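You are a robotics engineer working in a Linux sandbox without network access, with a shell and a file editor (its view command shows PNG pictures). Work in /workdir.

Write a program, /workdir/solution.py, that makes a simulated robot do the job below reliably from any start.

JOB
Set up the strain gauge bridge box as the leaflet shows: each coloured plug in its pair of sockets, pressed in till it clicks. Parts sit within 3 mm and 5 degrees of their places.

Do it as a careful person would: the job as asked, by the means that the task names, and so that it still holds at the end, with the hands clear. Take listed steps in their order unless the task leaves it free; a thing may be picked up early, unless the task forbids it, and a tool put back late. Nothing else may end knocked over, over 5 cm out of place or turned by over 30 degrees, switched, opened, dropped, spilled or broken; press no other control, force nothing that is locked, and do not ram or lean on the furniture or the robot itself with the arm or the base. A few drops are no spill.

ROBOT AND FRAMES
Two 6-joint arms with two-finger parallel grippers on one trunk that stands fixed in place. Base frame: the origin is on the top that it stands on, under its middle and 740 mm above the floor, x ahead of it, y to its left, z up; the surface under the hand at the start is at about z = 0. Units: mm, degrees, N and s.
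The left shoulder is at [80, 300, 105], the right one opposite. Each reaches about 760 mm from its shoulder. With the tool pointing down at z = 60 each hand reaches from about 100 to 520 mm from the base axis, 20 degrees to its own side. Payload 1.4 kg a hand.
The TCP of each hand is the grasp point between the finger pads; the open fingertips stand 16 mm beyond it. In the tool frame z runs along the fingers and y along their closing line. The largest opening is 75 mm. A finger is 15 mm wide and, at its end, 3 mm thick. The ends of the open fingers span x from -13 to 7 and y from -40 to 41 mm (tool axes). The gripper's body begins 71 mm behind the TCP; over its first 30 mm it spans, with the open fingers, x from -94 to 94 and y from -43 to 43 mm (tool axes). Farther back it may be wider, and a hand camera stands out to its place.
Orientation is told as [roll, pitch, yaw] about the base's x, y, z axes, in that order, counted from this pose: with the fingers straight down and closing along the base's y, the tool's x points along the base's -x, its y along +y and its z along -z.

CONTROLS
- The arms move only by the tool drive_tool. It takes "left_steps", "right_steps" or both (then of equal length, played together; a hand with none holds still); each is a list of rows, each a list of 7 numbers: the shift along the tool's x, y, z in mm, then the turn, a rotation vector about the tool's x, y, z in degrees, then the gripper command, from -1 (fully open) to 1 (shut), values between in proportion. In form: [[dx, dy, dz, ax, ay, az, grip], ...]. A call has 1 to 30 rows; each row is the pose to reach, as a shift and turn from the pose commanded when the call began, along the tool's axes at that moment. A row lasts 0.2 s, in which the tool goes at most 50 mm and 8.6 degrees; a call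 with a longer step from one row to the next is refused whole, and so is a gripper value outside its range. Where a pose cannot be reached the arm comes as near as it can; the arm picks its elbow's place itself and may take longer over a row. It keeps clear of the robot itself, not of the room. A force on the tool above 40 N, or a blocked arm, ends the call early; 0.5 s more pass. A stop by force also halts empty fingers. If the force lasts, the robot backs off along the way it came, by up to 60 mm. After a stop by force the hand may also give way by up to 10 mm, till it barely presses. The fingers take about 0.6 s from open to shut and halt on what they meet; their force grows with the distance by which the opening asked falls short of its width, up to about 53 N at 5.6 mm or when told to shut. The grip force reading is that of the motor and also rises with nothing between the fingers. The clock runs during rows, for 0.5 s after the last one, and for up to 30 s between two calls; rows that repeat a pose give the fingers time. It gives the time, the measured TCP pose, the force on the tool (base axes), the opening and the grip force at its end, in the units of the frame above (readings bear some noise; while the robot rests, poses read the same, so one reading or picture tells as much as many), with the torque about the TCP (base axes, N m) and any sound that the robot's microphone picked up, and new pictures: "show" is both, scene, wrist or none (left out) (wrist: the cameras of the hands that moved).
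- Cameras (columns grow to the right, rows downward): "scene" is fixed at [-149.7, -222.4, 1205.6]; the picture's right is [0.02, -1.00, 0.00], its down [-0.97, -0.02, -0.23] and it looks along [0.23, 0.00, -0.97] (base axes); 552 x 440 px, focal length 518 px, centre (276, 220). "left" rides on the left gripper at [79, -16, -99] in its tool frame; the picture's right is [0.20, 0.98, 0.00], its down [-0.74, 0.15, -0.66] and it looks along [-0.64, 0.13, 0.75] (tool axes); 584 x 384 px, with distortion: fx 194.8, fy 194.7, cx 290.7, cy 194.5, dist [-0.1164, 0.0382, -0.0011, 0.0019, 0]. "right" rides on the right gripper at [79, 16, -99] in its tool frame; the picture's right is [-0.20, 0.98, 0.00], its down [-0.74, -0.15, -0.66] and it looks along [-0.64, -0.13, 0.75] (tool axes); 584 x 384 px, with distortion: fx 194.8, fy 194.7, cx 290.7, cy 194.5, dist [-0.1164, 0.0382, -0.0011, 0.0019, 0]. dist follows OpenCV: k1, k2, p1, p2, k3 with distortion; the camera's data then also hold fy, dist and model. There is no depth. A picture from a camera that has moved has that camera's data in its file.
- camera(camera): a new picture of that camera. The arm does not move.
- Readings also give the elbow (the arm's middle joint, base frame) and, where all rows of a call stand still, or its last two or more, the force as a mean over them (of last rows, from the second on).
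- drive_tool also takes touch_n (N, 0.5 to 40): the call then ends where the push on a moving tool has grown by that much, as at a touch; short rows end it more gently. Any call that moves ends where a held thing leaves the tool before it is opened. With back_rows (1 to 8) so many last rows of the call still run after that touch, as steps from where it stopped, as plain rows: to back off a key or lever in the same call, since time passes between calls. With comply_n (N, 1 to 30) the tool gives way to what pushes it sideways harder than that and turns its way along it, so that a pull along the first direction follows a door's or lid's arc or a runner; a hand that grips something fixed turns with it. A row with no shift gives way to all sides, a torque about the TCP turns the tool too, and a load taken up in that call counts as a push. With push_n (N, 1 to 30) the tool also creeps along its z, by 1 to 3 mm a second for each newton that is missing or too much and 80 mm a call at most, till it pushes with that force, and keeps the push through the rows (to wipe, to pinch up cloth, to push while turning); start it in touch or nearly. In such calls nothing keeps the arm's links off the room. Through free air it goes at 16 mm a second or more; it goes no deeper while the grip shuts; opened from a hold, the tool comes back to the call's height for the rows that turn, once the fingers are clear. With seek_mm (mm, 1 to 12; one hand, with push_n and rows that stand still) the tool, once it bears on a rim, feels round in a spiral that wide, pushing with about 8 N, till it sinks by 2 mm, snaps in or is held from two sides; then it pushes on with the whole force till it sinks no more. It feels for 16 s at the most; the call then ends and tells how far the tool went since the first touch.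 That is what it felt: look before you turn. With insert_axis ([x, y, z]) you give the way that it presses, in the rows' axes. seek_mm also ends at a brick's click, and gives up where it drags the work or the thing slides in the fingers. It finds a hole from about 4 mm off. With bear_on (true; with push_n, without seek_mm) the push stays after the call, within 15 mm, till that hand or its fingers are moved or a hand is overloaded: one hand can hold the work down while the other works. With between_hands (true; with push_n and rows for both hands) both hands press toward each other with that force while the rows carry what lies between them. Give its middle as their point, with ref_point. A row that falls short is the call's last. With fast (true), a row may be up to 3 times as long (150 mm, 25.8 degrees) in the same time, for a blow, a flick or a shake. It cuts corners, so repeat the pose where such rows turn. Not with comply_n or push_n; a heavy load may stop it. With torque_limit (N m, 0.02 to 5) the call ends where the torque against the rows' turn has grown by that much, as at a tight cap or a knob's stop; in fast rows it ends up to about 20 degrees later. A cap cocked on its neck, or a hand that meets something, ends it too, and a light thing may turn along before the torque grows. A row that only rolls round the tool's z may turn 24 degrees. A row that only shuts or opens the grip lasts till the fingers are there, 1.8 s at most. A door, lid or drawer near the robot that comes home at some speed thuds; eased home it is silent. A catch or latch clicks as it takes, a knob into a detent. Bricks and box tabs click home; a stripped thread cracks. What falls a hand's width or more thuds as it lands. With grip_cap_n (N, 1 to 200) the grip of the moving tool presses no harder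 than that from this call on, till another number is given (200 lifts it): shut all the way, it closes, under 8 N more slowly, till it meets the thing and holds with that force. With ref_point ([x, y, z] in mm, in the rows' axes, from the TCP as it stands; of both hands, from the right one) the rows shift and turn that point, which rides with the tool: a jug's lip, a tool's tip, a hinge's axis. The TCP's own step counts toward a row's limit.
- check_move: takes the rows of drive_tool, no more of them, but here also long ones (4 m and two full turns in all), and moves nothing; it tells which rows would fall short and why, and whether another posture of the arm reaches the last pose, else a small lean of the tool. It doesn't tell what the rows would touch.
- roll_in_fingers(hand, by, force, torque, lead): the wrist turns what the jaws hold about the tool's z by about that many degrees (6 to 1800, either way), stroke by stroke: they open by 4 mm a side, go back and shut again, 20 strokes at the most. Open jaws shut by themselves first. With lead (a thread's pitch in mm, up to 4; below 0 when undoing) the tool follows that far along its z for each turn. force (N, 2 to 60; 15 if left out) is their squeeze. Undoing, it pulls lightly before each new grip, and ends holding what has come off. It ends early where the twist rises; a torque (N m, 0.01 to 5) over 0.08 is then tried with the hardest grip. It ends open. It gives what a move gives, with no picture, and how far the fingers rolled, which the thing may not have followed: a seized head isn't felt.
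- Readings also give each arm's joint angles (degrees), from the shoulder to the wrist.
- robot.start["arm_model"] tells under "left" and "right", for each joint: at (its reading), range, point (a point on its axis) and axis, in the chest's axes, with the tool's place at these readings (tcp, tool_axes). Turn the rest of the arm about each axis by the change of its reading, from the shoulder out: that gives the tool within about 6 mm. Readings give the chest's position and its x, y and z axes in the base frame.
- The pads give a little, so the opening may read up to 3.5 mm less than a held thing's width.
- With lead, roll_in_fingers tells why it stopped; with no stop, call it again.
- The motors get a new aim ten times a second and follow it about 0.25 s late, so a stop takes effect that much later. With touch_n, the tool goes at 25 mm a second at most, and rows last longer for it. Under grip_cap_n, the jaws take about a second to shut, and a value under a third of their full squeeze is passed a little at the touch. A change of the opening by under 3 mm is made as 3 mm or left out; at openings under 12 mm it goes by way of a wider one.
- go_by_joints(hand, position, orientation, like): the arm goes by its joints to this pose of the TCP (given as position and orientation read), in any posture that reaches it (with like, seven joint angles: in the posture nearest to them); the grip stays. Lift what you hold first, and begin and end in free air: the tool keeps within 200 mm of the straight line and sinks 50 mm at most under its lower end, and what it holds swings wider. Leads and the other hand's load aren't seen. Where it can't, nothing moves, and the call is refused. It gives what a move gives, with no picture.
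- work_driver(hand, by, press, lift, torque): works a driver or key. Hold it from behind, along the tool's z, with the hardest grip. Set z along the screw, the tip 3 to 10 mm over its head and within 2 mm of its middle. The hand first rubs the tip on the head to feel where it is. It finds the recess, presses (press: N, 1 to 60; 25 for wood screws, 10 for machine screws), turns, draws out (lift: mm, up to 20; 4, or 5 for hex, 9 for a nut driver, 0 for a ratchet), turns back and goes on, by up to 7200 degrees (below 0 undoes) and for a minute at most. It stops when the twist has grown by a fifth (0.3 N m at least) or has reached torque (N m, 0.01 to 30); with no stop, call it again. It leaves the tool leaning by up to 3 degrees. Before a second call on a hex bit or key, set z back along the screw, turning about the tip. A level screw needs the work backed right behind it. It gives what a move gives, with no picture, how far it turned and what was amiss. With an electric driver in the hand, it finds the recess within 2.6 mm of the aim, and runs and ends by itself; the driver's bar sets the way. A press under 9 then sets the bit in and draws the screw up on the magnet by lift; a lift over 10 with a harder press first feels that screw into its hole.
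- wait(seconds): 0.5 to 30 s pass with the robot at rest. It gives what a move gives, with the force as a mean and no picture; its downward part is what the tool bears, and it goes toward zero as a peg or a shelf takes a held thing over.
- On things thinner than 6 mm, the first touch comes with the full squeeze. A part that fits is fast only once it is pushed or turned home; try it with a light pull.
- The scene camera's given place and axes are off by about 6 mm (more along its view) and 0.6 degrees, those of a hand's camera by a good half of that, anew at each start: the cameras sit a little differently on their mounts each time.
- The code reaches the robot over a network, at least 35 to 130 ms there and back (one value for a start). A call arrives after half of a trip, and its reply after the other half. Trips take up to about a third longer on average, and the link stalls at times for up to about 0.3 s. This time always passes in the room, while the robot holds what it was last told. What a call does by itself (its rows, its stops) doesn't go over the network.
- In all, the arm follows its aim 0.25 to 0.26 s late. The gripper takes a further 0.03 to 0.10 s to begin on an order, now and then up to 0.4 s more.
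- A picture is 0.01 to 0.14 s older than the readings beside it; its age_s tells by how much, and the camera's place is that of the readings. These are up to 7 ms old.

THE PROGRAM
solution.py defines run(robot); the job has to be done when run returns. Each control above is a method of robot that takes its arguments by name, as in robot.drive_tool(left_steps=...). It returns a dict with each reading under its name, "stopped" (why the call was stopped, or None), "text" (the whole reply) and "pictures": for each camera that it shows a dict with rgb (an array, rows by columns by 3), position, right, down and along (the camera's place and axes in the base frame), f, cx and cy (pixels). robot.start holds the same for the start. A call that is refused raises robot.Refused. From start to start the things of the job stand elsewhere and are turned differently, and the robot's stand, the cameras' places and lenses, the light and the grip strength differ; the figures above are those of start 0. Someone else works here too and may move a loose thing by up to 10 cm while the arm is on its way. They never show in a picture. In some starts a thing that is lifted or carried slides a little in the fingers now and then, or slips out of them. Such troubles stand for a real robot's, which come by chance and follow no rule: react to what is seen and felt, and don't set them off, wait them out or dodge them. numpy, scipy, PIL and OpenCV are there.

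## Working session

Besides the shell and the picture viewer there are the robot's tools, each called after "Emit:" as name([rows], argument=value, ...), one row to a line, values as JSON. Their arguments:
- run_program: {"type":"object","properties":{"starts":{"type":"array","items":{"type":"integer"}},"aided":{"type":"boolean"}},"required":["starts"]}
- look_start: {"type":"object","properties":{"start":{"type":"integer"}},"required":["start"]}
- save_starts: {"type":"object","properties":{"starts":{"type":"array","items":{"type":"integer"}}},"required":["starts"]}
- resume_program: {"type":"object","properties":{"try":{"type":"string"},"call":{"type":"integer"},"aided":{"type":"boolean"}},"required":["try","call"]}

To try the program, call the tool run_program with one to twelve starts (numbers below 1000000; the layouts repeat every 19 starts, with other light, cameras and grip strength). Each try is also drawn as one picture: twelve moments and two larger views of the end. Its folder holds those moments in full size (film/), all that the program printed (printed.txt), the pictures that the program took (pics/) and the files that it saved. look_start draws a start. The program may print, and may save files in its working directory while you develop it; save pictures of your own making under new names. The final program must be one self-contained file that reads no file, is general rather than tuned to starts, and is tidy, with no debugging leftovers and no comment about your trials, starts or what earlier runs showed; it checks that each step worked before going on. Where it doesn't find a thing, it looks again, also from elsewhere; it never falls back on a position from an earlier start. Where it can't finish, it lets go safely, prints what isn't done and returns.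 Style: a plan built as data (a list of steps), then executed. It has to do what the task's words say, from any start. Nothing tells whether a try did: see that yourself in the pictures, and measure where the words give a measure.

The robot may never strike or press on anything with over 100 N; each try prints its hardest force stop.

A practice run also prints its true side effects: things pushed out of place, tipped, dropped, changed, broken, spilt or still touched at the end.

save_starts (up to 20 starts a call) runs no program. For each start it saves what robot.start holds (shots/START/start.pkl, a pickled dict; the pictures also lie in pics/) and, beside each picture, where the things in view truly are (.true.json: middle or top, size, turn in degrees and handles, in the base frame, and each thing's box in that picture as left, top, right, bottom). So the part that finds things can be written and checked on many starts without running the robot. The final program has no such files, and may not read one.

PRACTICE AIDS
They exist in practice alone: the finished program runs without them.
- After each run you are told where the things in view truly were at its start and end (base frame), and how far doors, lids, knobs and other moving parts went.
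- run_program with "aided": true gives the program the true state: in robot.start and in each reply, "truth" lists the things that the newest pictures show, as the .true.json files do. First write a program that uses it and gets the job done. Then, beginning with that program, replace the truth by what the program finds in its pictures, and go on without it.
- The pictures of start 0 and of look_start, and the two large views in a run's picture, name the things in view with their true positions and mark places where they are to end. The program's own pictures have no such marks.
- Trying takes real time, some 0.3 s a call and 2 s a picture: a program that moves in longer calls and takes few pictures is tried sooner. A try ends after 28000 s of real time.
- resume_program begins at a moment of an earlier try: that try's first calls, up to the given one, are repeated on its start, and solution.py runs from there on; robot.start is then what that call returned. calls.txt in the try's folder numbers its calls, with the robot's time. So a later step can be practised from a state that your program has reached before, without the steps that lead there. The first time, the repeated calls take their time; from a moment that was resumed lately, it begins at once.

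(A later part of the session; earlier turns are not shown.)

View /workdir/v/sc0.png

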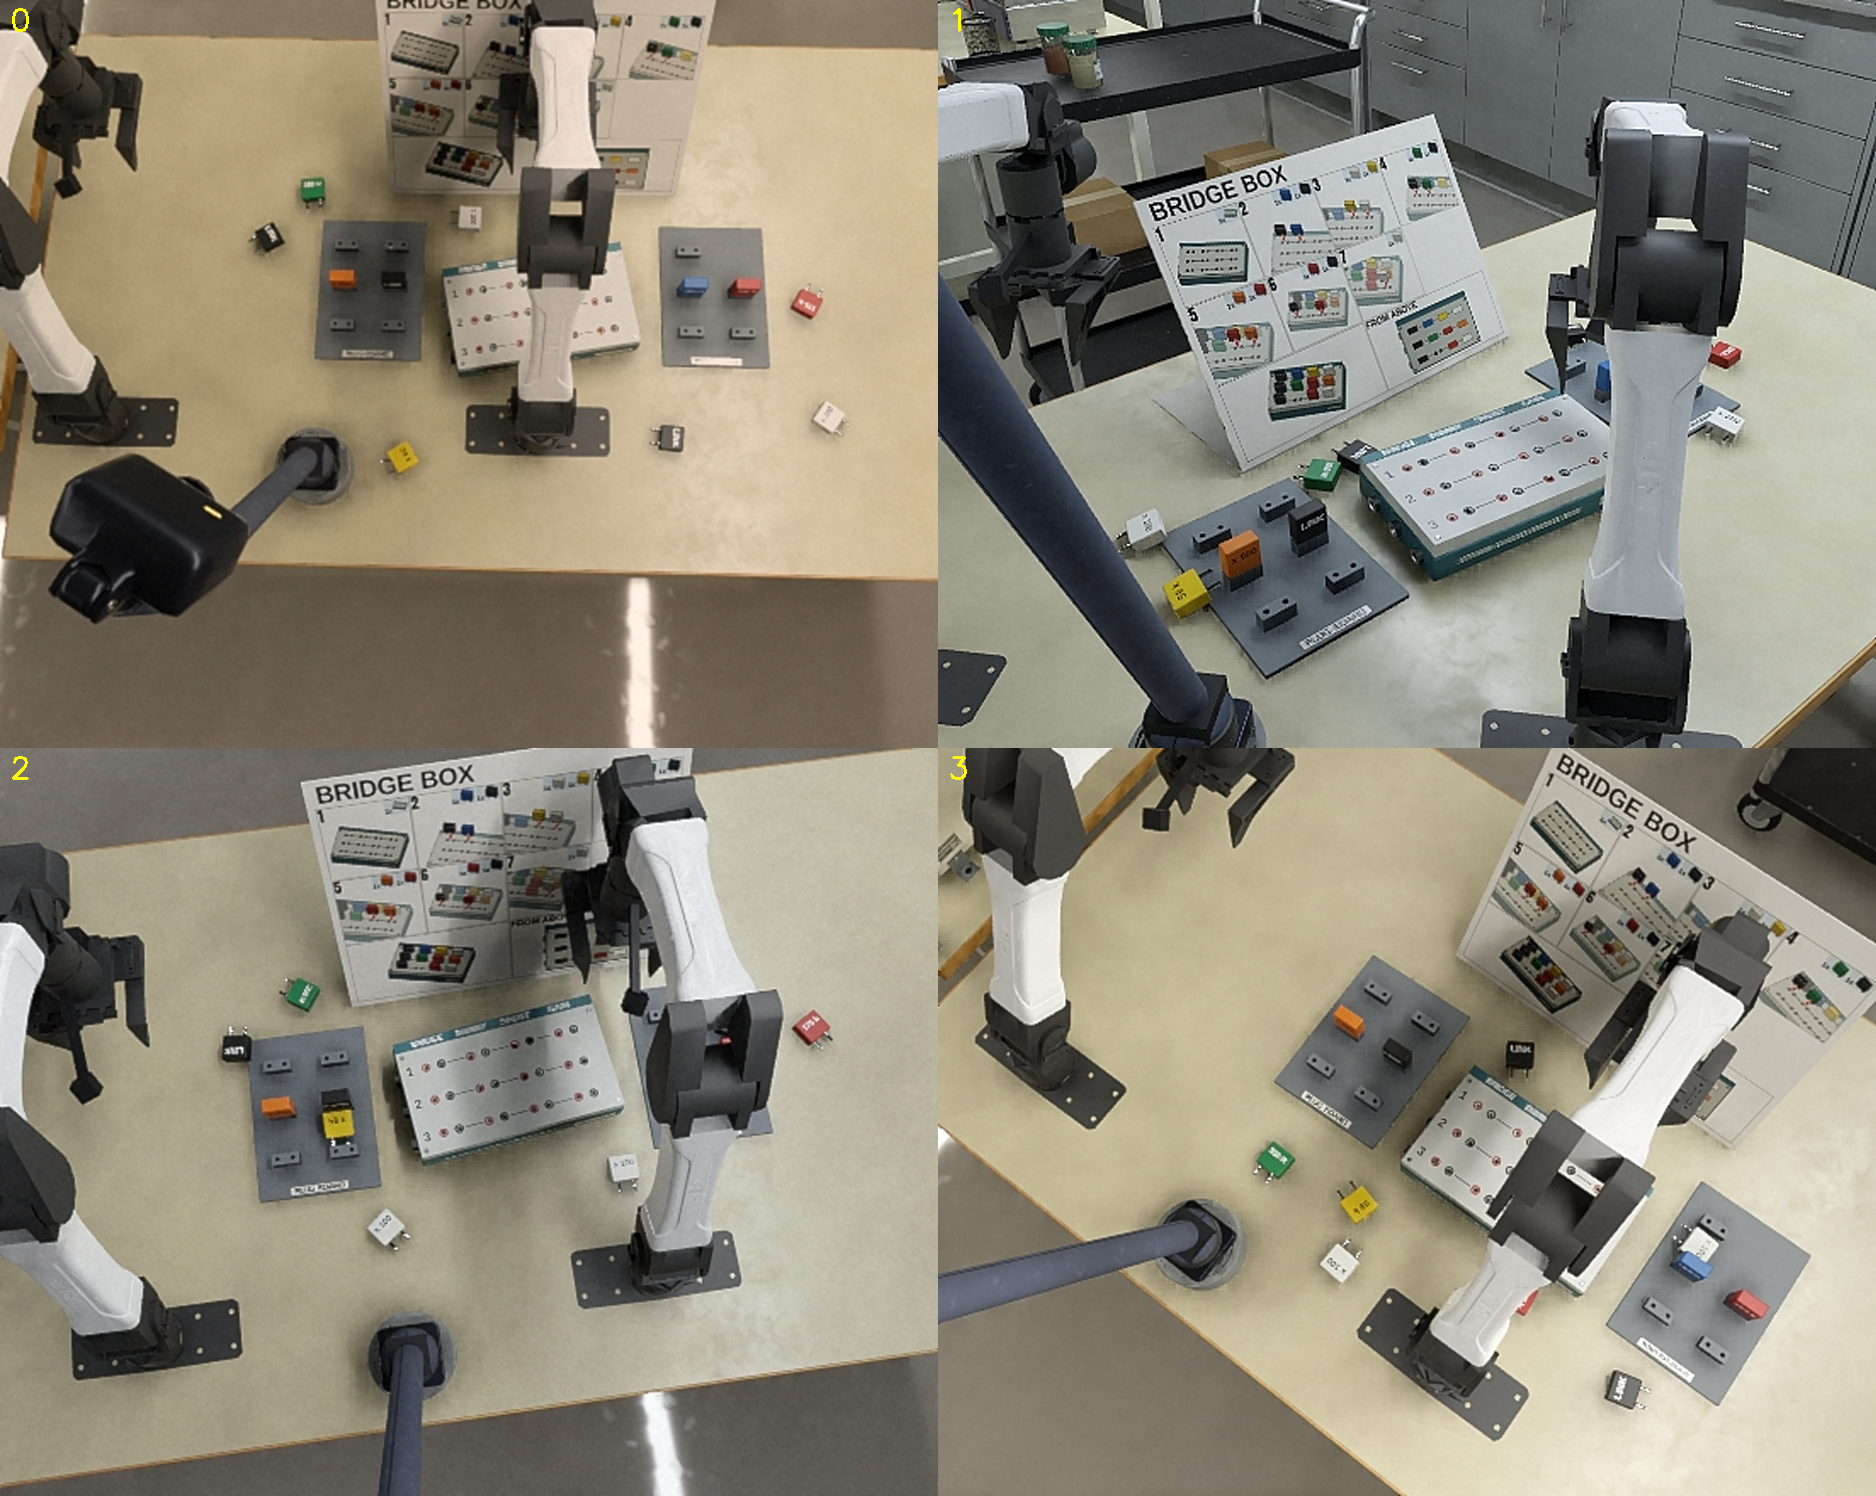

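View /workdir/v/sc1.png

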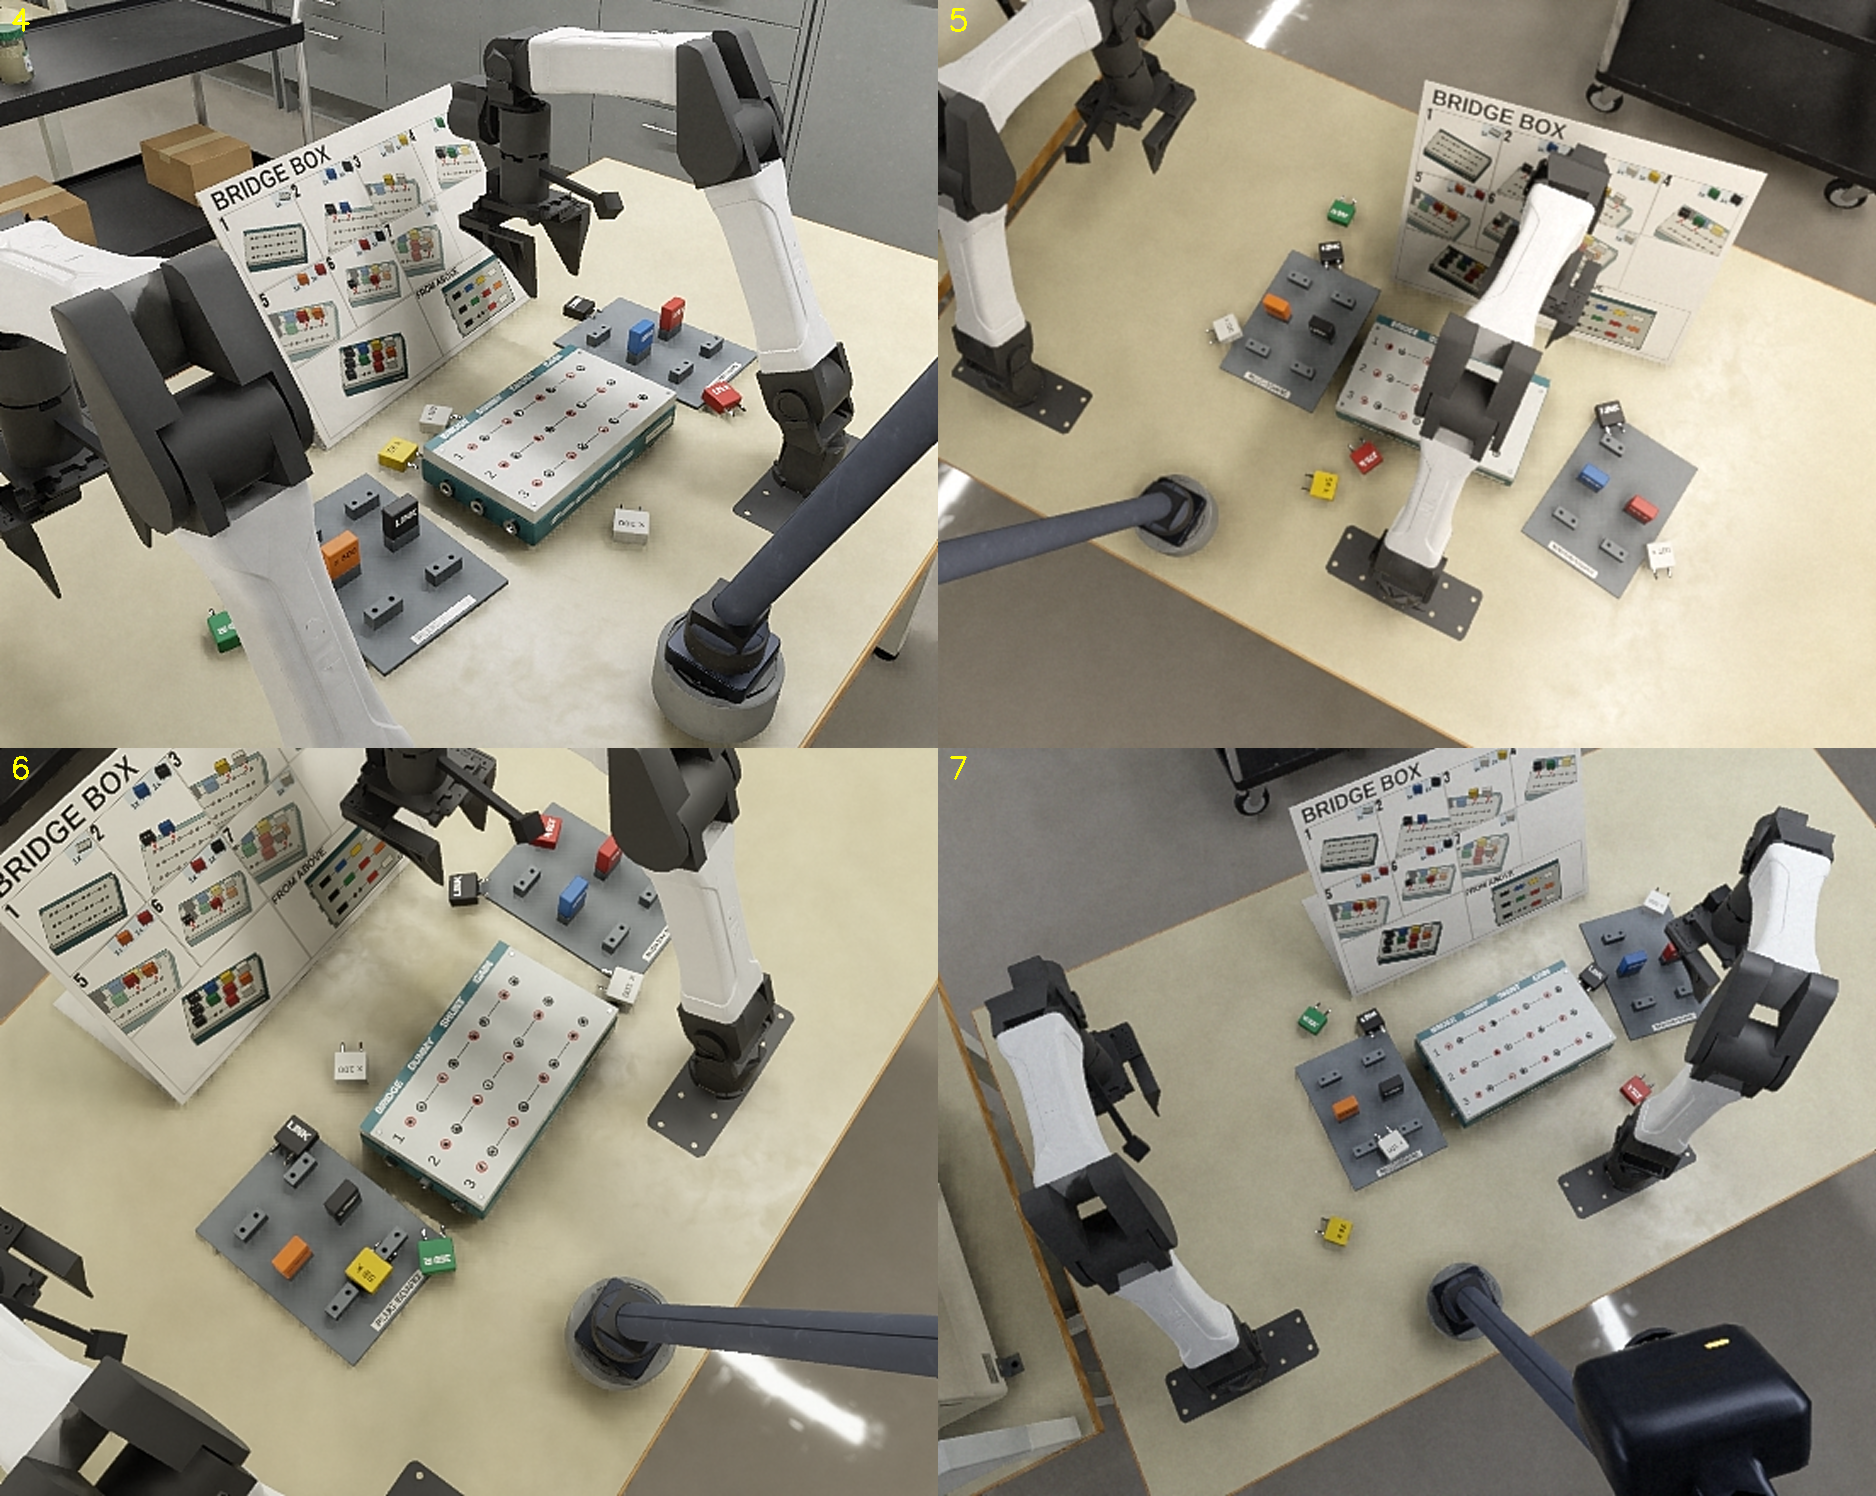

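View /workdir/v/sc3.png

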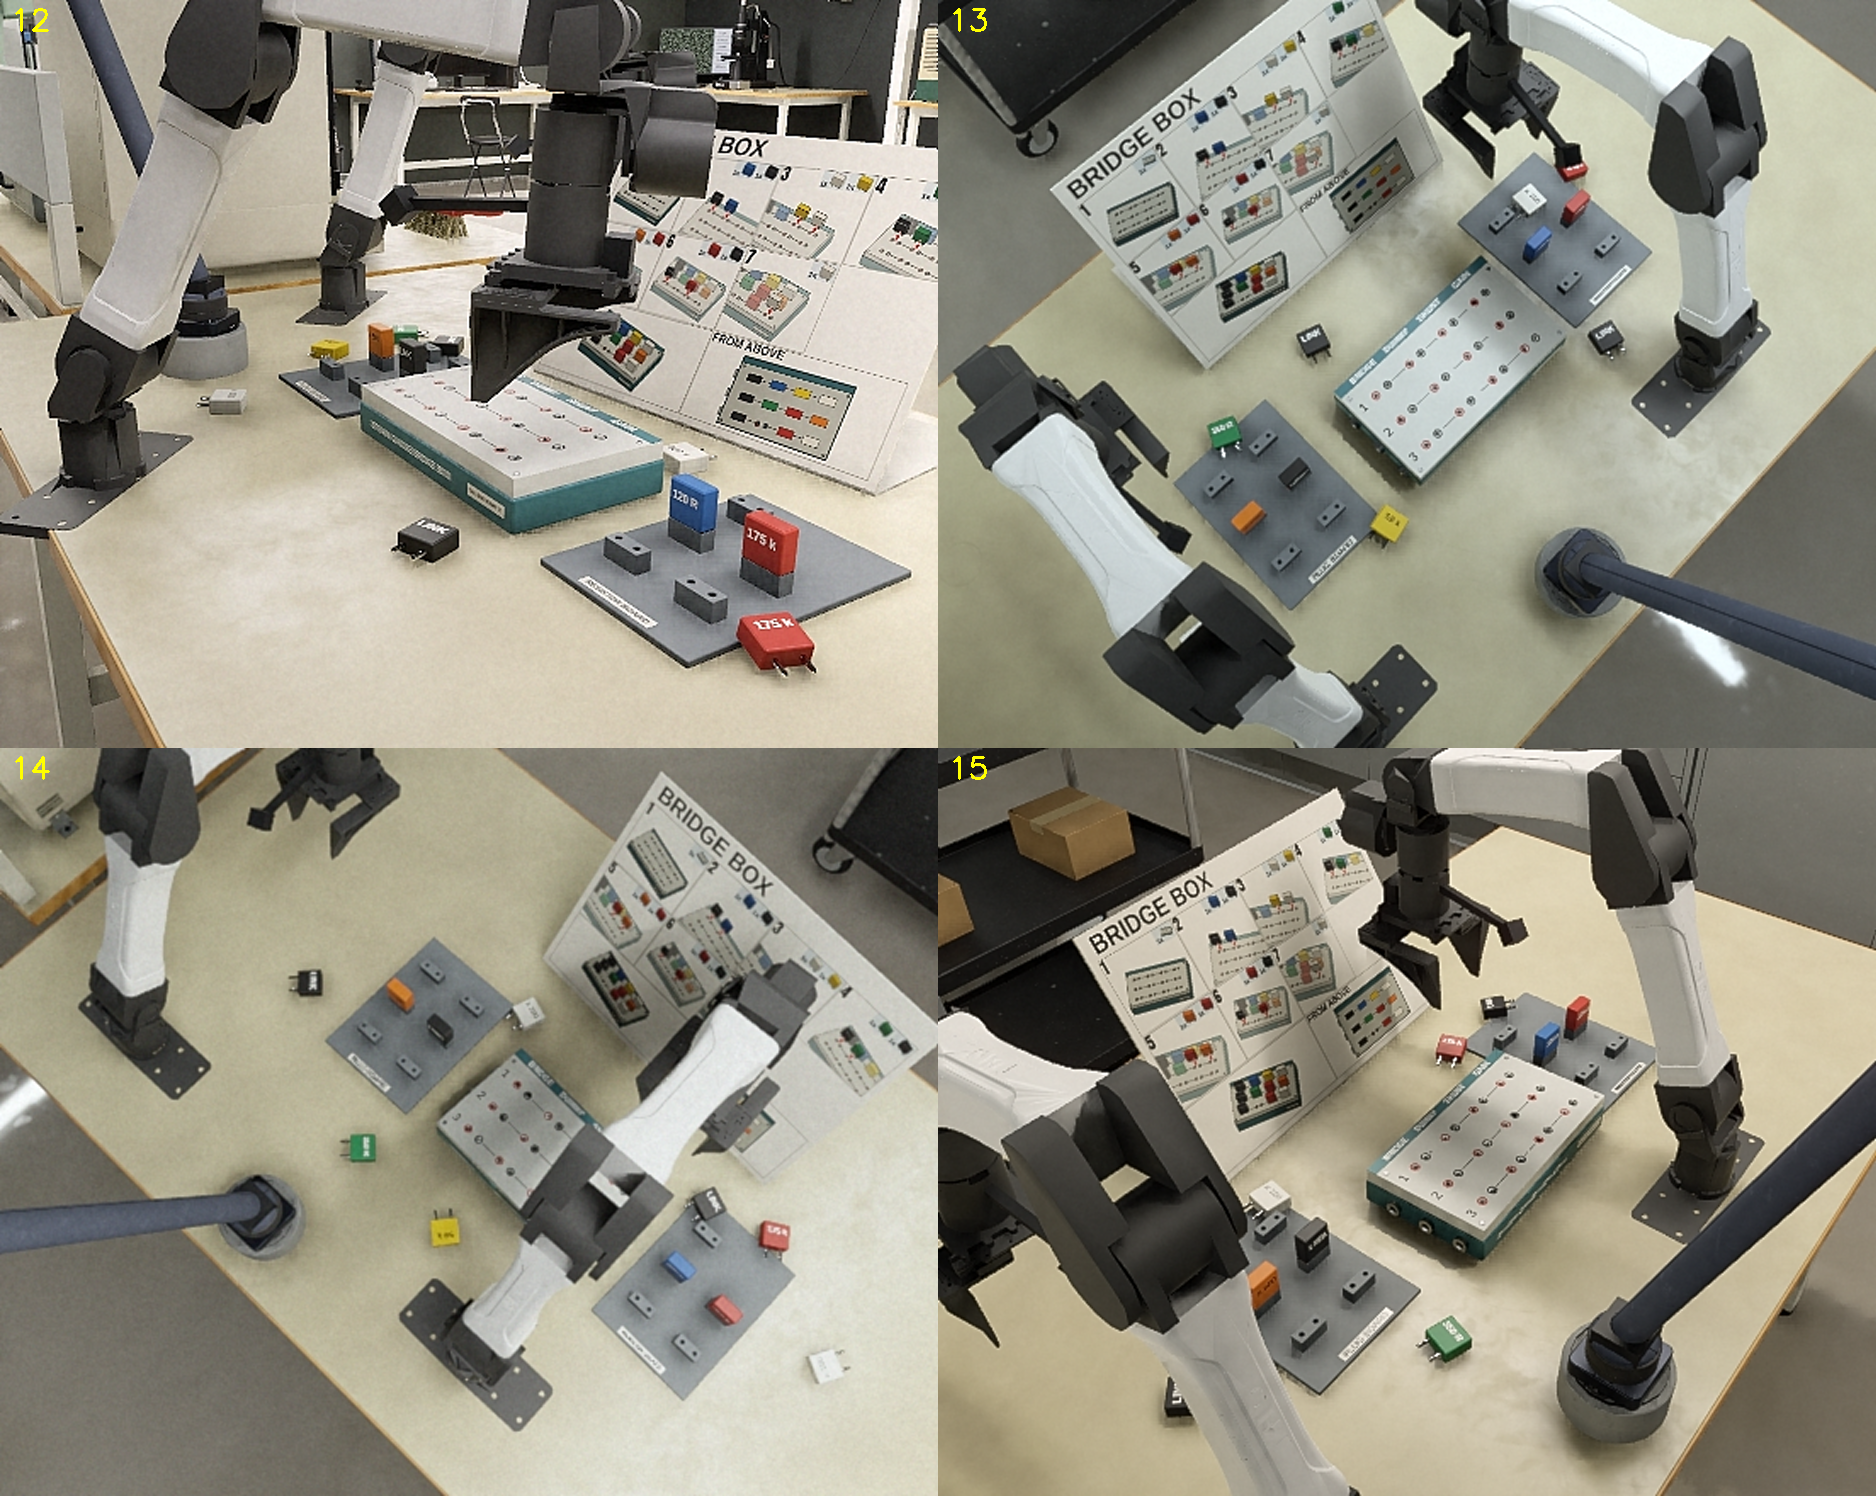

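```bash
cd /workdir; cat > kin0.py <<'E'
import pickle,numpy as np
from scipy.spatial.transform import Rotation as Ro
np.set_printoptions(precision=3,suppress=True,linewidth=160)
for s in (0,1,7,16):
  d=pickle.load(open(f'shots/{s}/start.pkl','rb'))
  print(s,d['chest position'],d['chest axes'])
  for side in('left','right'):
    m=d['arm_model'][side]
    idx=[0,1,3,4,5,6]
    at=np.array(m['at'])[idx];P=np.array(m['point'])[idx];A=np.array(m['axis'])[idx]
    q=np.array([0,0,90,90,90,0.])
    R=np.eye(3);t=np.zeros(3);out=[]
    for i in range(6):
        out.append(np.r_[R@P[i]+t,R@A[i]])
        r=Ro.from_rotvec(A[i]/np.linalg.norm(A[i])*np.radians(q[i]-at[i])).as_matrix()
        t=R@(P[i]-r@P[i])+t;R=R@r
    if s in(0,7): print(side);print(np.array(out))
    print(R@m['tcp']+t,(R@np.array(m['tool_axes']).T).T.ravel())
E
python3 kin0.py
```

```text
0 [-0.2, 0.1, 105.0] [[1.0, 0.0, 0.0], [0.0, 1.0, 0.0], [0.0, 0.0, 1.0]]
left
[[ 60.    300.    -40.9     0.      0.     -1.   ]
 [ 80.001 299.943  -0.      0.      1.      0.   ]
 [ 80.04  299.951 264.027   0.      1.      0.   ]
 [324.989 299.954 324.057   0.      1.      0.   ]
 [364.475 300.025 249.981   1.     -0.     -0.   ]
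 [325.017 299.979 214.732   0.      0.      1.   ]]
[281.    299.961  83.763] [-1.  0.  0.  0.  1. -0. -0. -0. -1.]
right
[[  60.    -300.     -40.9      0.       0.       1.   ]
 [  80.001 -299.947    0.       0.       1.       0.   ]
 [  79.982 -299.988  264.009    0.       1.      -0.   ]
 [ 324.976 -299.932  324.047    0.       1.      -0.   ]
 [ 364.446 -300.007  250.013   -1.       0.       0.   ]
 [ 325.011 -299.958  214.705   -0.      -0.      -1.   ]]
[ 280.932 -300.034   83.73 ] [-1.  0.  0.  0.  1. -0. -0. -0. -1.]
1 [-0.1, 0.0, 104.8] [[1.0, 0.0, 0.0], [0.0, 1.0, 0.0], [0.0, 0.0, 1.0]]
[281.033 299.971  83.743] [-1. -0. -0. -0.  1. -0.  0. -0. -1.]
[ 280.938 -300.021   83.703] [-1. -0.  0. -0.  1. -0. -0.  0. -1.]
7 [-0.1, -0.0, 104.9] [[1.0, 0.0, 0.0], [0.0, 1.0, 0.0], [0.0, 0.0, 1.0]]
left
[[ 60.    300.    -40.9     0.      0.     -1.   ]
 [ 80.001 299.929   0.      0.      1.      0.   ]
 [ 79.999 299.958 264.075   0.      1.      0.   ]
 [324.939 299.985 324.054   0.      1.     -0.   ]
 [364.429 300.033 250.025   1.     -0.      0.   ]
 [324.942 299.991 214.742   0.     -0.      1.   ]]
[280.962 299.967  83.681] [-1.  0.  0.  0.  1.  0. -0.  0. -1.]
right
[[  60.    -300.     -40.9      0.       0.       1.   ]
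 [  80.021 -299.997    0.      -0.       1.       0.   ]
 [  79.954 -300.017  264.007   -0.       1.      -0.   ]
 [ 325.009 -299.954  324.043   -0.       1.       0.   ]
 [ 364.447 -299.957  250.07    -1.      -0.      -0.   ]
 [ 324.97  -299.945  214.74     0.       0.      -1.   ]]
[ 280.909 -299.969   83.781] [-1. -0. -0. -0.  1.  0.  0.  0. -1.]
16 [0.1, 0.0, 104.9] [[1.0, 0.0, 0.0], [0.0, 1.0, 0.0], [0.0, 0.0, 1.0]]
[281.016 300.032  83.678] [-1.  0. -0. -0.  1.  0.  0.  0. -1.]
[ 280.971 -299.944   83.758] [-1. -0. -0. -0.  1. -0.  0. -0. -1.]
```

```bash
cd /workdir; mkdir -p dev; cat > dev/kin.py <<'E'
import numpy as np
from scipy.spatial.transform import Rotation as Ro
SIDE={'left':1.0,'right':-1.0}
UPPER=264.0;FORE=(245.0,60.0);WRIST=74.0;TOOL=np.array([44.04,0,166.3])
LIM=np.array([[-148,173],[-88,118],[2,175],[-88,88],[2,178],[-118,118.]])
DOWN=np.diag([-1.,1,-1])
def rx(a):
    c,s=np.cos(np.radians(a)),np.sin(np.radians(a));return np.array([[1,0,0],[0,c,-s],[0,s,c]])
def ry(a):
    c,s=np.cos(np.radians(a)),np.sin(np.radians(a));return np.array([[c,0,s],[0,1,0],[-s,0,c]])
def rz(a):
    c,s=np.cos(np.radians(a)),np.sin(np.radians(a));return np.array([[c,-s,0],[s,c,0],[0,0,1]])
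def T(R=None,p=None):
    M=np.eye(4)
    if R is not None:M[:3,:3]=R
    if p is not None:M[:3,3]=p
    return M
def inv(M): return T(M[:3,:3].T,-M[:3,:3].T@M[:3,3])
def rv(R): return Ro.from_matrix(R).as_rotvec(degrees=True)
def vr(v): return Ro.from_rotvec(v,degrees=True).as_matrix()
def rpy2R(o): return rz(o[2])@ry(o[1])@rx(o[0])@DOWN
def R2rpy(R): return Ro.from_matrix(R@DOWN).as_euler('xyz',degrees=True)
def chain(side,q):
    s=SIDE[side];P=[];A=[]
    p=np.array([60,300*s,105.]);P.append(p);A.append(np.array([0,0,-s]))
    R=rz(-s*q[0]);p=p+R@[20,0,0];P.append(p);A.append(R[:,1])
    R=R@ry(q[1]);p=p+R@[0,0,UPPER];P.append(p);A.append(R[:,1])
    R=R@ry(q[2]-90);p=p+R@[FORE[0],0,FORE[1]];P.append(p);A.append(R[:,1])
    R=R@ry(q[3]-90);p=p+R@[0,0,-WRIST];P.append(p);A.append(s*R[:,0])
    R=R@rx(s*(q[4]-90));P.append(p);A.append(s*R[:,2])
    R=R@rz(s*q[5])@DOWN
    return T(R,p+R@TOOL),np.array(P),np.array(A)
def fk(side,q): return chain(side,q)[0]
def ik(side,M):
    s=SIDE[side];R=M[:3,:3];w=M[:3,3]-R@TOOL-[60,300*s,105]
    az=np.degrees(np.arctan2(w[1],w[0]))
    B=rz(-az)@R@DOWN
    b=np.degrees(np.arcsin(np.clip(-B[1,2],-1,1)));a=np.degrees(np.arctan2(B[0,2],B[2,2]));c=np.degrees(np.arctan2(B[1,0],B[1,1]))
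    r=np.hypot(w[0],w[1])-20+WRIST*np.sin(np.radians(a));z=w[2]+WRIST*np.cos(np.radians(a))
    L=np.hypot(*FORE);d=np.hypot(r,z)
    ce=(d*d-UPPER**2-L*L)/(2*UPPER*L)
    if abs(ce)>1: return None
    e=np.arccos(ce)
    q1=np.degrees(np.arctan2(r,z)-np.arctan2(L*np.sin(e),UPPER+L*ce))
    q2=np.degrees(e+np.arctan2(FORE[1],FORE[0]))
    q3=(a+180-q1-q2+180)%360-180
    return np.array([-s*az,q1,q2,q3,90+s*b,s*c])
def margin(q): return -99 if q is None else min((q-LIM[:,0]).min(),(LIM[:,1]-q).min())
def joints(r,side): return np.array(r[side+'_joint angles'])[[0,1,3,4,5,6]]
def pose(r,side): return T(rpy2R(r[side+'_orientation']),r[side+'_position'])
def campose(p):
    R=np.array([p['right'],p['down'],p['along']]).T;u,_,v=np.linalg.svd(R);return T(u@v,p['position'])
E
cat > t.py <<'E'
import sys;sys.path.insert(0,'dev')
from kin import *
import pickle
np.set_printoptions(precision=4,suppress=True,linewidth=160)
for s in range(0,20,2):
  d=pickle.load(open(f'shots/{s+1}/start.pkl','rb'))
  for side in SIDE:
    q=joints(d,side);M=pose(d,side);X=inv(M)@campose(d['pictures'][side])
    print(side[0],(fk(side,q)[:3,3]-M[:3,3]).round(1),(ik(side,M)-q).round(1),X[:3,3].round(1),rv(X[:3,:3]).round(1))
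print('tool down reach: z max by radius / tilt')
for tilt in (-45,-30,-15,0,15,30,45,60):
  o=[]
  for r in range(100,760,40):
    zs=[z for z in range(10,500,10) if margin(ik('right',T(ry(-tilt)@DOWN,[60+r,-300,z])))>2]
    o.append(f'{r}:{min(zs)}-{max(zs)}' if zs else '')
  print(tilt,' '.join(o))
E
python3 t.py
```

```text
l [0.1 0.1 0.1] [ 0.  -0.   0.1 -0.  -0.   0. ] [ 80.6 -17.2 -99.3] [-34.3 -28.   74.8]
r [ 0.  -0.2  0.1] [ 0. -0.  0. -0. -0.  0.] [  78.    15.7 -100.4] [-29.6 -36.3  96.9]
l [-0.1  0.1 -0.1] [ 0.   0.  -0.1  0.  -0.   0. ] [ 80.7 -17.3 -99.1] [-34.2 -27.8  74.7]
r [-0.  -0.1 -0.1] [ 0.  0. -0.  0. -0.  0.] [  77.9   15.7 -100.4] [-29.4 -36.1  96.9]
l [-0.3  0.2  0. ] [ 0.   0.1 -0.1  0.  -0.   0.1] [ 80.8 -17.  -99.1] [-34.4 -27.9  74.6]
r [ 0.  -0.2 -0.3] [ 0.  -0.  -0.1  0.1 -0.   0. ] [  78.1   15.5 -100.3] [-29.6 -36.2  96.8]
l [ 0.1 -0.2 -0.1] [-0.1 -0.   0.   0.  -0.   0. ] [ 80.6 -17.4 -99.4] [-34.4 -28.   74.8]
r [-0.  -0.2  0.1] [-0.   0.  -0.   0.1 -0.1 -0. ] [  77.9   15.7 -100.6] [-29.5 -36.4  96.9]
l [-0.3 -0.  -0.2] [-0.   0.1 -0.1  0.1 -0.  -0. ] [ 81.  -17.1 -98.9] [-34.5 -28.   74.8]
r [ 0.  -0.4 -0.4] [ 0.1  0.  -0.1  0.1 -0.   0.1] [  78.    15.5 -100.3] [-29.7 -36.2  96.9]
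l [-0.1  0.2  0.2] [ 0.  0. -0. -0. -0.  0.] [ 80.7 -17.3 -99.3] [-34.3 -27.9  74.6]
r [ 0.3 -0.2  0.3] [ 0.   0.   0.1  0.  -0.   0. ] [  77.9   15.5 -100.4] [-29.5 -36.2  96.8]
l [ 0.   0.3 -0.1] [ 0. -0. -0.  0. -0.  0.] [ 80.5 -17.  -99.1] [-34.3 -28.   74.7]
r [ 0.2  0.2 -0.2] [ 0.  -0.   0.   0.   0.1  0. ] [  78.1   15.7 -100.3] [-29.5 -36.2  96.9]
l [ 0.3 -0.3 -0.2] [-0.   0.  -0.1  0.1  0.1 -0. ] [ 80.7 -17.2 -98.9] [-34.3 -28.1  74.7]
r [ 0.3 -0.3  0.1] [ 0.   0.   0.   0.1 -0.   0. ] [ 80.2  16.  -98.4] [-29.5 -36.3  96.8]
l [ 0.2  0.1 -0. ] [ 0.   0.  -0.   0.1 -0.   0. ] [ 80.7 -16.9 -99. ] [-34.3 -28.   74.6]
r [ 0.1 -0.1 -0.1] [ 0.   0.1 -0.1  0.1 -0.   0. ] [  78.1   15.6 -100.2] [-29.5 -36.3  96.7]
l [-0.3  0.3 -0.3] [ 0. -0. -0. -0. -0.  0.] [ 80.6 -17.  -99.4] [-34.3 -28.   74.7]
r [-0.2  0.1 -0.2] [ 0.  -0.  -0.  -0.   0.1  0. ] [  77.8   15.6 -100.5] [-29.5 -36.2  96.8]
tool down reach: z max by radius / tilt
-45 100:10-70 140:10-50 180:10-30              
-30 100:10-90 140:10-90 180:10-80 220:10-60 260:10-40            
-15 100:10-110 140:10-120 180:10-120 220:10-110 260:10-100 300:10-80 340:10-60 380:10-10         
0 100:10-140 140:10-150 180:10-160 220:10-170 260:10-160 300:10-160 340:10-140 380:10-120 420:10-80 460:10-20       
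15 100:10-170 140:10-190 180:10-210 220:10-220 260:10-230 300:10-220 340:10-220 380:10-200 420:10-180 460:10-140 500:10-90      
30 100:10-210 140:10-240 180:10-270 220:10-280 260:10-290 300:10-300 340:10-290 380:10-280 420:10-260 460:10-240 500:10-200 540:10-140 580:10-60    
45 100:70-270 140:10-310 180:10-340 220:10-360 260:10-370 300:10-370 340:10-370 380:10-360 420:10-340 460:10-320 500:10-290 540:10-250 580:10-200 620:10-130 660:10-20  
60  140:130-390 180:60-420 220:40-430 260:30-440 300:10-440 340:10-440 380:10-430 420:10-410 460:10-390 500:10-370 540:10-340 580:10-300 620:10-250 660:10-190 700:10-90 
```

```bash
cd /workdir; cat > dev/log.py <<'E'
import pickle,time
class Log:
    """Wraps the robot and keeps every call and reply."""
    def __init__(s,robot): s.r=robot;s.start=robot.start;s.Refused=robot.Refused;s.L=[('start',{},robot.start)];s.tag=''
    def __getattr__(s,n):
        f=getattr(s.r,n)
        def g(**k):
            t=time.time();r=f(**k);r2=dict(r);r2['real']=time.time()-t;r2['tag']=s.tag;s.L.append((n,k,r2));return r
        return g
    def save(s): pickle.dump(s.L,open('log.pkl','wb'))
E
cat > solution.py <<'E'
import sys,os
print(os.getcwd(),os.path.exists('/workdir/dev/kin.py'),os.listdir('.'),os.cpu_count())
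E
cat dev/kin.py dev/log.py >> solution.py
cat >> solution.py <<'E'
def run(robot):
    r=Log(robot)
    print(robot.start.get('truth'))
    def go(p,tilt,az=0,roll=0,pic=True):
        R=rz(az)@ry(-tilt)@DOWN@rz(roll)
        try:
            x=r.go_by_joints(hand='right',position=list(map(float,p)),orientation=list(map(float,R2rpy(R))))
        except robot.Refused as e:
            print('refused',e);return
        print(p,R2rpy(R),x['right_position'],x['right_orientation'],x['time'],x['right_contact_force'],r.L[-1][2]['real'])
        if pic: x=r.camera(camera='right');print(r.L[-1][2]['real'])
        return x
    x=r.drive_tool(right_steps=[[25,0,-10,0,0,0,-1],[50,0,-20,0,0,0,-1]],show='both');print(x['text'],x.keys())
    x=r.check_move(right_steps=[[0,0,-300,0,0,0,-1]]);print(x)
    x=go([330,-155,130],0);print(x['text'],x.keys())
    go([300,-155,100],0)
    go([300,-155,100],20)
    go([300,-155,100],45)
    go([320,-155,90],45)
    go([420,-146,160],40)
    go([440,-146,240],50)
    go([300,-155,140],0,0,90)
    go([180,-210,50],0,0,0)
    x=r.drive_tool(right_steps=[[0,0,0,0,0,0,0.1]],show='both');print(x['text'])
    x=r.drive_tool(right_steps=[[0,0,0,0,0,0,1]],show='both');print(x['text'])
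    go([250,-300,140],0,0,0,False)
    go([312,-364,90],0,0,90)
    go([400,-400,90],0,0,90)
    r.save()
E
```

```text
(no output)
```

Emit:
run_program(starts=[9], aided=true)

```text
start 9: the program ran to its end; ended at 18 s after 27 calls; force stops 0; side effects: none; picture: runs/003_start9/film.png
truly, at the start (base frame, mm): bridge box middle [285.0, -155.0, 24.0], turned -90.0 degrees; black link plug middle [312.0, 54.0, 31.0], turned -90.0 degrees; blue dummy plug middle [312.0, -364.0, 31.0], turned -90.0 degrees; yellow shunt plug middle [203.0, 90.0, 14.0], turned 126.0 degrees; white gain plug middle [417.0, -99.0, 8.0], turned 115.0 degrees; black link plug middle [409.0, -260.0, 8.0], turned 127.0 degrees; green dummy plug middle [180.0, -210.0, 8.0], turned 176.0 degrees; red shunt plug middle [301.0, -495.0, 11.0], turned 158.0 degrees; orange gain plug middle [312.0, 126.0, 31.0], turned -90.0 degrees; black link plug middle [152.0, -12.0, 8.0], turned -141.0 degrees; red shunt plug middle [312.0, -436.0, 31.0], turned -90.0 degrees; white gain plug middle [165.0, -303.0, 8.0], turned 4.0 degrees; resistor board middle [310.0, -400.0, 11.0], turned -90.0 degrees; leaflet middle [563.0, -146.0, 133.0], turned -92.0 degrees; plug board middle [310.0, 90.0, 11.0], turned -90.0 degrees
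truly, at the end (base frame, mm): bridge box middle [285.0, -155.0, 24.0], turned -90.0 degrees; black link plug middle [312.0, 54.0, 31.0], turned -90.0 degrees; blue dummy plug middle [312.0, -364.0, 31.0], turned -90.0 degrees; yellow shunt plug middle [203.0, 90.0, 14.0], turned 126.0 degrees; white gain plug middle [417.0, -99.0, 8.0], turned 115.0 degrees; black link plug middle [409.0, -260.0, 8.0], turned 127.0 degrees; green dummy plug middle [180.0, -210.0, 8.0], turned 176.0 degrees; red shunt plug middle [301.0, -495.0, 11.0], turned 158.0 degrees; orange gain plug middle [312.0, 126.0, 31.0], turned -90.0 degrees; black link plug middle [152.0, -12.0, 8.0], turned -141.0 degrees; red shunt plug middle [312.0, -436.0, 31.0], turned -90.0 degrees; white gain plug middle [165.0, -303.0, 8.0], turned 4.0 degrees; resistor board middle [310.0, -400.0, 11.0], turned -90.0 degrees; plug board middle [310.0, 90.0, 11.0], turned -90.0 degrees; leaflet middle [563.0, -146.0, 133.0], turned -92.0 degrees
-145.9, 159.6] [0.3, -40.3, -0.2] 7.8 [-1.3, 0.4, -0.2] 0.8192660808563232
0.50852370262146
[440, -146, 240] [  0. -50.   0.] [441.0, -145.9, 235.6] [0.2, -49.5, -0.1] 8.8 [-2.9, -2.3, -4.6] 0.6505978107452393
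0.504249095916748
[300, -155, 140] [  0.   0. -90.] [302.3, -153.6, 140.3] [0.3, -0.1, -89.3] 10.3 [2.8, 3.2, 1.6] 1.1522061824798584
0.6267006397247314
[180, -210, 50] [0. 0. 0.] [200.7, -199.6, 62.0] [2.6, -4.6, -1.2] 11.8 [4.3, -1.4, 11.9] 1.344231367111206
0.7447354793548584
time: 12.9
left_position: [396.8, 296.3, 116.1]
left_orientation: [-0.3, 0.8, -0.1]
left_contact_force: [0.1, -0.7, 1.0]
left_mean force: [-0.31, -0.03, -0.01]
left_torque: [0.02, 0.01, -0.01]
left_opening: 75.0
left_finger_force: 0.0
left_joint angles: [0.4, 25.2, 0.0, 75.9, 79.8, 89.7, 0.4]
left_elbow: [192.0, 298.9, 344.0]
right_position: [182.0, -207.4, 50.2]
right_orientation: [0.6, -0.2, -0.5]
right_contact_force: [0.6, -0.2, 0.4]
right_mean force: [1.65, -0.01, 3.7]
right_torque: [0.08, 0.02, -0.03]
right_opening: 33.4
right_finger_force: 0.1
right_joint angles: [28.6, -16.5, 0.0, 135.8, 60.3, 89.6, 29.1]
right_elbow: [12.2, -326.0, 358.0]
right joints allow a turn about the tool's z of: [90.0, -30.0]
chest position: [-0.0, -0.3, 105.0]
chest axes: [[1.0, 0.0, 0.0], [0.0, 1.0, 0.0], [0.0, 0.0, 1.0]]
time: 14.1
left_position: [396.8, 296.3, 116.1]
left_orientation: [-0.3, 0.8, -0.1]
left_contact_force: [0.0, -1.1, 0.5]
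left_mean force: [-0.1, -0.19, -0.24]
left_torque: [0.0, 0.0, -0.03]
left_opening: 75.0
left_finger_force: 0.0
left_joint angles: [0.4, 25.2, 0.0, 75.9, 79.8, 89.7, 0.4]
left_elbow: [192.0, 298.9, 344.0]
right_position: [182.1, -207.3, 50.5]
right_orientation: [0.7, -0.3, -0.4]
right_contact_force: [1.3, 0.7, 0.2]
right_mean force: [1.69, 0.02, 0.46]
right_torque: [0.04, 0.01, -0.05]
right_opening: 0.0
right_finger_force: 39.7
right_joint angles: [28.7, -16.7, 0.0, 135.8, 60.3, 89.6, 29.1]
right_elbow: [10.9, -327.0, 358.0]
right joints allow a turn about the tool's z of: [90.0, -30.0]
chest position: [-0.0, -0.3, 105.0]
chest axes: [[1.0, 0.0, 0.0], [0.0, 1.0, 0.0], [0.0, 0.0, 1.0]]
[250, -300, 140] [0. 0. 0.] [249.2, -299.0, 138.4] [0.1, -0.2, 0.0] 15.3 [-4.3, 0.9, -3.2] 0.9929194450378418
[312, -364, 90] [  0.   0. -90.] [312.8, -364.2, 91.8] [0.2, -0.1, -89.5] 16.5 [0.0, 0.3, 1.8] 0.9639091491699219
0.6115295886993408
[400, -400, 90] [  0.   0. -90.] [398.5, -400.7, 90.7] [0.5, -0.3, -89.9] 17.8 [-5.1, 2.0, -2.5] 0.7585864067077637
0.4825460910797119
```

```bash
cd /workdir; ls runs/003_start9 runs/003_start9/pics | tr '\n' ' '; head -c 5200 runs/003_start9/printed.txt | cut -c1-900; cat runs/003_start9/calls.txt | cut -c1-150 | head -8
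cat > dev/mont.py <<'E'
import sys,cv2,numpy as np
def mont(ims,out,cols=3,sc=1.0,labels=None):
    o=[]
    for i,im in enumerate(ims):
        im=cv2.resize(im,None,fx=sc,fy=sc,interpolation=cv2.INTER_CUBIC if sc>=1 else cv2.INTER_AREA).copy()
        cv2.putText(im,str(labels[i] if labels else i),(4,14),0,.45,(0,255,255),1);o.append(im)
    h=max(i.shape[0] for i in o);w=max(i.shape[1] for i in o)
    o=[cv2.copyMakeBorder(i,0,h-i.shape[0],0,w-i.shape[1],0) for i in o]
    cols=min(cols,len(o))
    while len(o)%cols:o.append(o[0]*0)
    cv2.imwrite(out,np.vstack([np.hstack(o[i:i+cols]) for i in range(0,len(o),cols)]))
if __name__=='__main__':
    f=sys.argv[3:];mont([cv2.imread(x) for x in f],'/workdir/v/m.png',int(sys.argv[1]),float(sys.argv[2]),[x.split('/')[-1] for x in f])
E
python3 dev/mont.py 3 1.1 runs/003_start9/pics/*right.png
```

```text
runs/003_start9: calls.txt film film.png log.pkl pics printed.txt solution.py  runs/003_start9/pics: 000_left.json 000_left.png 000_right.json 000_right.png 000_scene.json 000_scene.png 001_right.json 001_right.png 001_scene.json 001_scene.png 004_right.json 004_right.png 006_right.json 006_right.png 008_right.json 008_right.png 010_right.json 010_right.png 013_right.json 013_right.png 015_right.json 015_right.png 017_right.json 017_right.png 019_right.json 019_right.png 022_right.json 022_right.png 023_right.json 023_right.png 023_scene.json 023_scene.png 024_right.json 024_right.png 024_scene.json 024_scene.png 027_right.json 027_right.png 029_right.json 029_right.png /workdir/runs/003_start9 True ['.link', 'solution.py', 'printed.txt', 'pics'] 2
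[{'name': 'bridge box', 'centre': [285.0, -155.0, 24.0], 'size': [256.0, 150.0, 48.0], 'yaw': -90.0, 'tilt': 0, 'foot_top_z': [0.0, 48.0]}, {'name': 'black link plug', 'centre': [312.0, 54.0, 31.0], 'size': [34.0, 16.0, 46.0], 'yaw': -90.0, 'tilt': 0, 'foot_top_z': [8.0, 54.0]}, {'name': 'blue dummy plug', 'centre': [312.0, -364.0, 31.0], 'size': [34.0, 16.0, 46.0], 'yaw': -90.0, 'tilt': 0, 'foot_top_z': [8.0, 54.0]}, {'name': 'yellow shunt plug', 'centre': [203.0, 90.0, 14.0], 'size': [34.0, 16.0, 46.0], 'yaw': 126.0, 'tilt': 90, 'foot_top_z': [6.0, 22.0]}, {'name': 'white gain plug', 'centre': [417.0, -99.0, 8.0], 'size': [34.0, 16.0, 46.0], 'yaw': 115.0, 'tilt': 90, 'foot_top_z': [0.0, 16.0]}, {'name': 'black link plug', 'centre': [409.0, -260.0, 8.0], 'size': [34.0, 16.0, 46.0], 'yaw': 127.0, 'tilt': 90, 'foot_top_z': [0.0, 16.0]}, {'name': 'green dummy plug', 'centre': [180.0, -210.
time: 1.0
left_position: [396.8, 296.1, 116.2]
left_orientation: [-0.3, 0.8, -0.1]
left_contact_force: [1.1, 0.3, 0.3]
left_torque: [-0.01, 0.04, 0.01]
left_opening: 75.0
left_finger_force: 0.0
left_joint angles: [0.5, 25.2, 0.0, 75.9, 79.7, 89.7, 0.4]
left_elbow: [192.0, 298.9, 344.0]
right_position: [350.4, -296.4, 141.8]
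right_orientation: [0.3, 1.5, 0.3]
right_contact_force: [6.0, 0.4, 3.2]
right_torque: [0.02, -0.05, 0.05]
right_opening: 75.0
right_finger_force: 0.1
right_joint angles: [0.5, 15.2, 0.0, 83.8, 82.5, 89.7, 0.2]
right_elbow: [148.9, -298.9, 360.0]
right joints allow a turn about the tool's z of: [120.0, -120.0]
chest position: [-0.0, -0.3, 105.0]
chest axes: [[1.0, 0.0, 0.0], [0.0, 1.0, 0.0], [0.0, 0.0, 1.0]] dict_keys(['stopped', 'text', 'time', 'left_position', 'left_orientation', 'left_contact_force', 'left_torque', 'left_opening', 'left_finger_force', 'left_joint angles', 'left_elbow', 'right_position', 'right_orientation', 'right_contact_force', 'right_torque', 'right_opening', 'right_finger_force', 'right_joint angles', 'right_elbow', "right joints allow a turn about the tool's z of", 'chest position', 'chest axes', 'truth', 'pictures'])
{'stopped': None, 'text': 'right hand would fall short: row 1 (row 1: joint 4 at its end (1 is at the shoulder); short by 279.0 mm and 0.0 degrees; no clear posture reaches the last pose from here)', 'right hand would fall short': 'row 1 (row 1: joint 4 at its end (1 is at the shoulder); short by 279.0 mm and 0.0 degrees; no clear posture reaches the last pose from here)', 'truth': [{'name': 'bridge box', 'centre': [285.0, -155.0, 24.0], 'size': [256.0, 150.0, 48.0], 'yaw': -90.0, 'tilt': 0, 'foot_top_z': [0.0, 48.0]}, {'name': 'black link plug', 'centre': [312.0, 54.0, 31.0], 'size': [34.0, 16.0, 46.0], 'yaw': -90.0, 'tilt': 0, 'foot_top_z': [8.0, 54.0]}, {'name': 'blue dummy plug', 'centre': [312.0, -364.0, 31.0], 'size': [34.0, 16.0, 46.0], 'yaw': -90.0, 'tilt': 0, 'foot_top_z': [8.0, 54.0]}, {'name': 'yellow shunt plug', 'centre': [203.0, 90.0, 14.0], 'size': [34.0, 16.0, 46.0], 'yaw
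1 1.0 s drive_tool
2 1.1 s check_move
3 2.2 s go_by_joints
4 2.3 s camera
5 3.2 s go_by_joints
6 3.3 s camera
7 4.3 s go_by_joints
8 4.5 s camera
```

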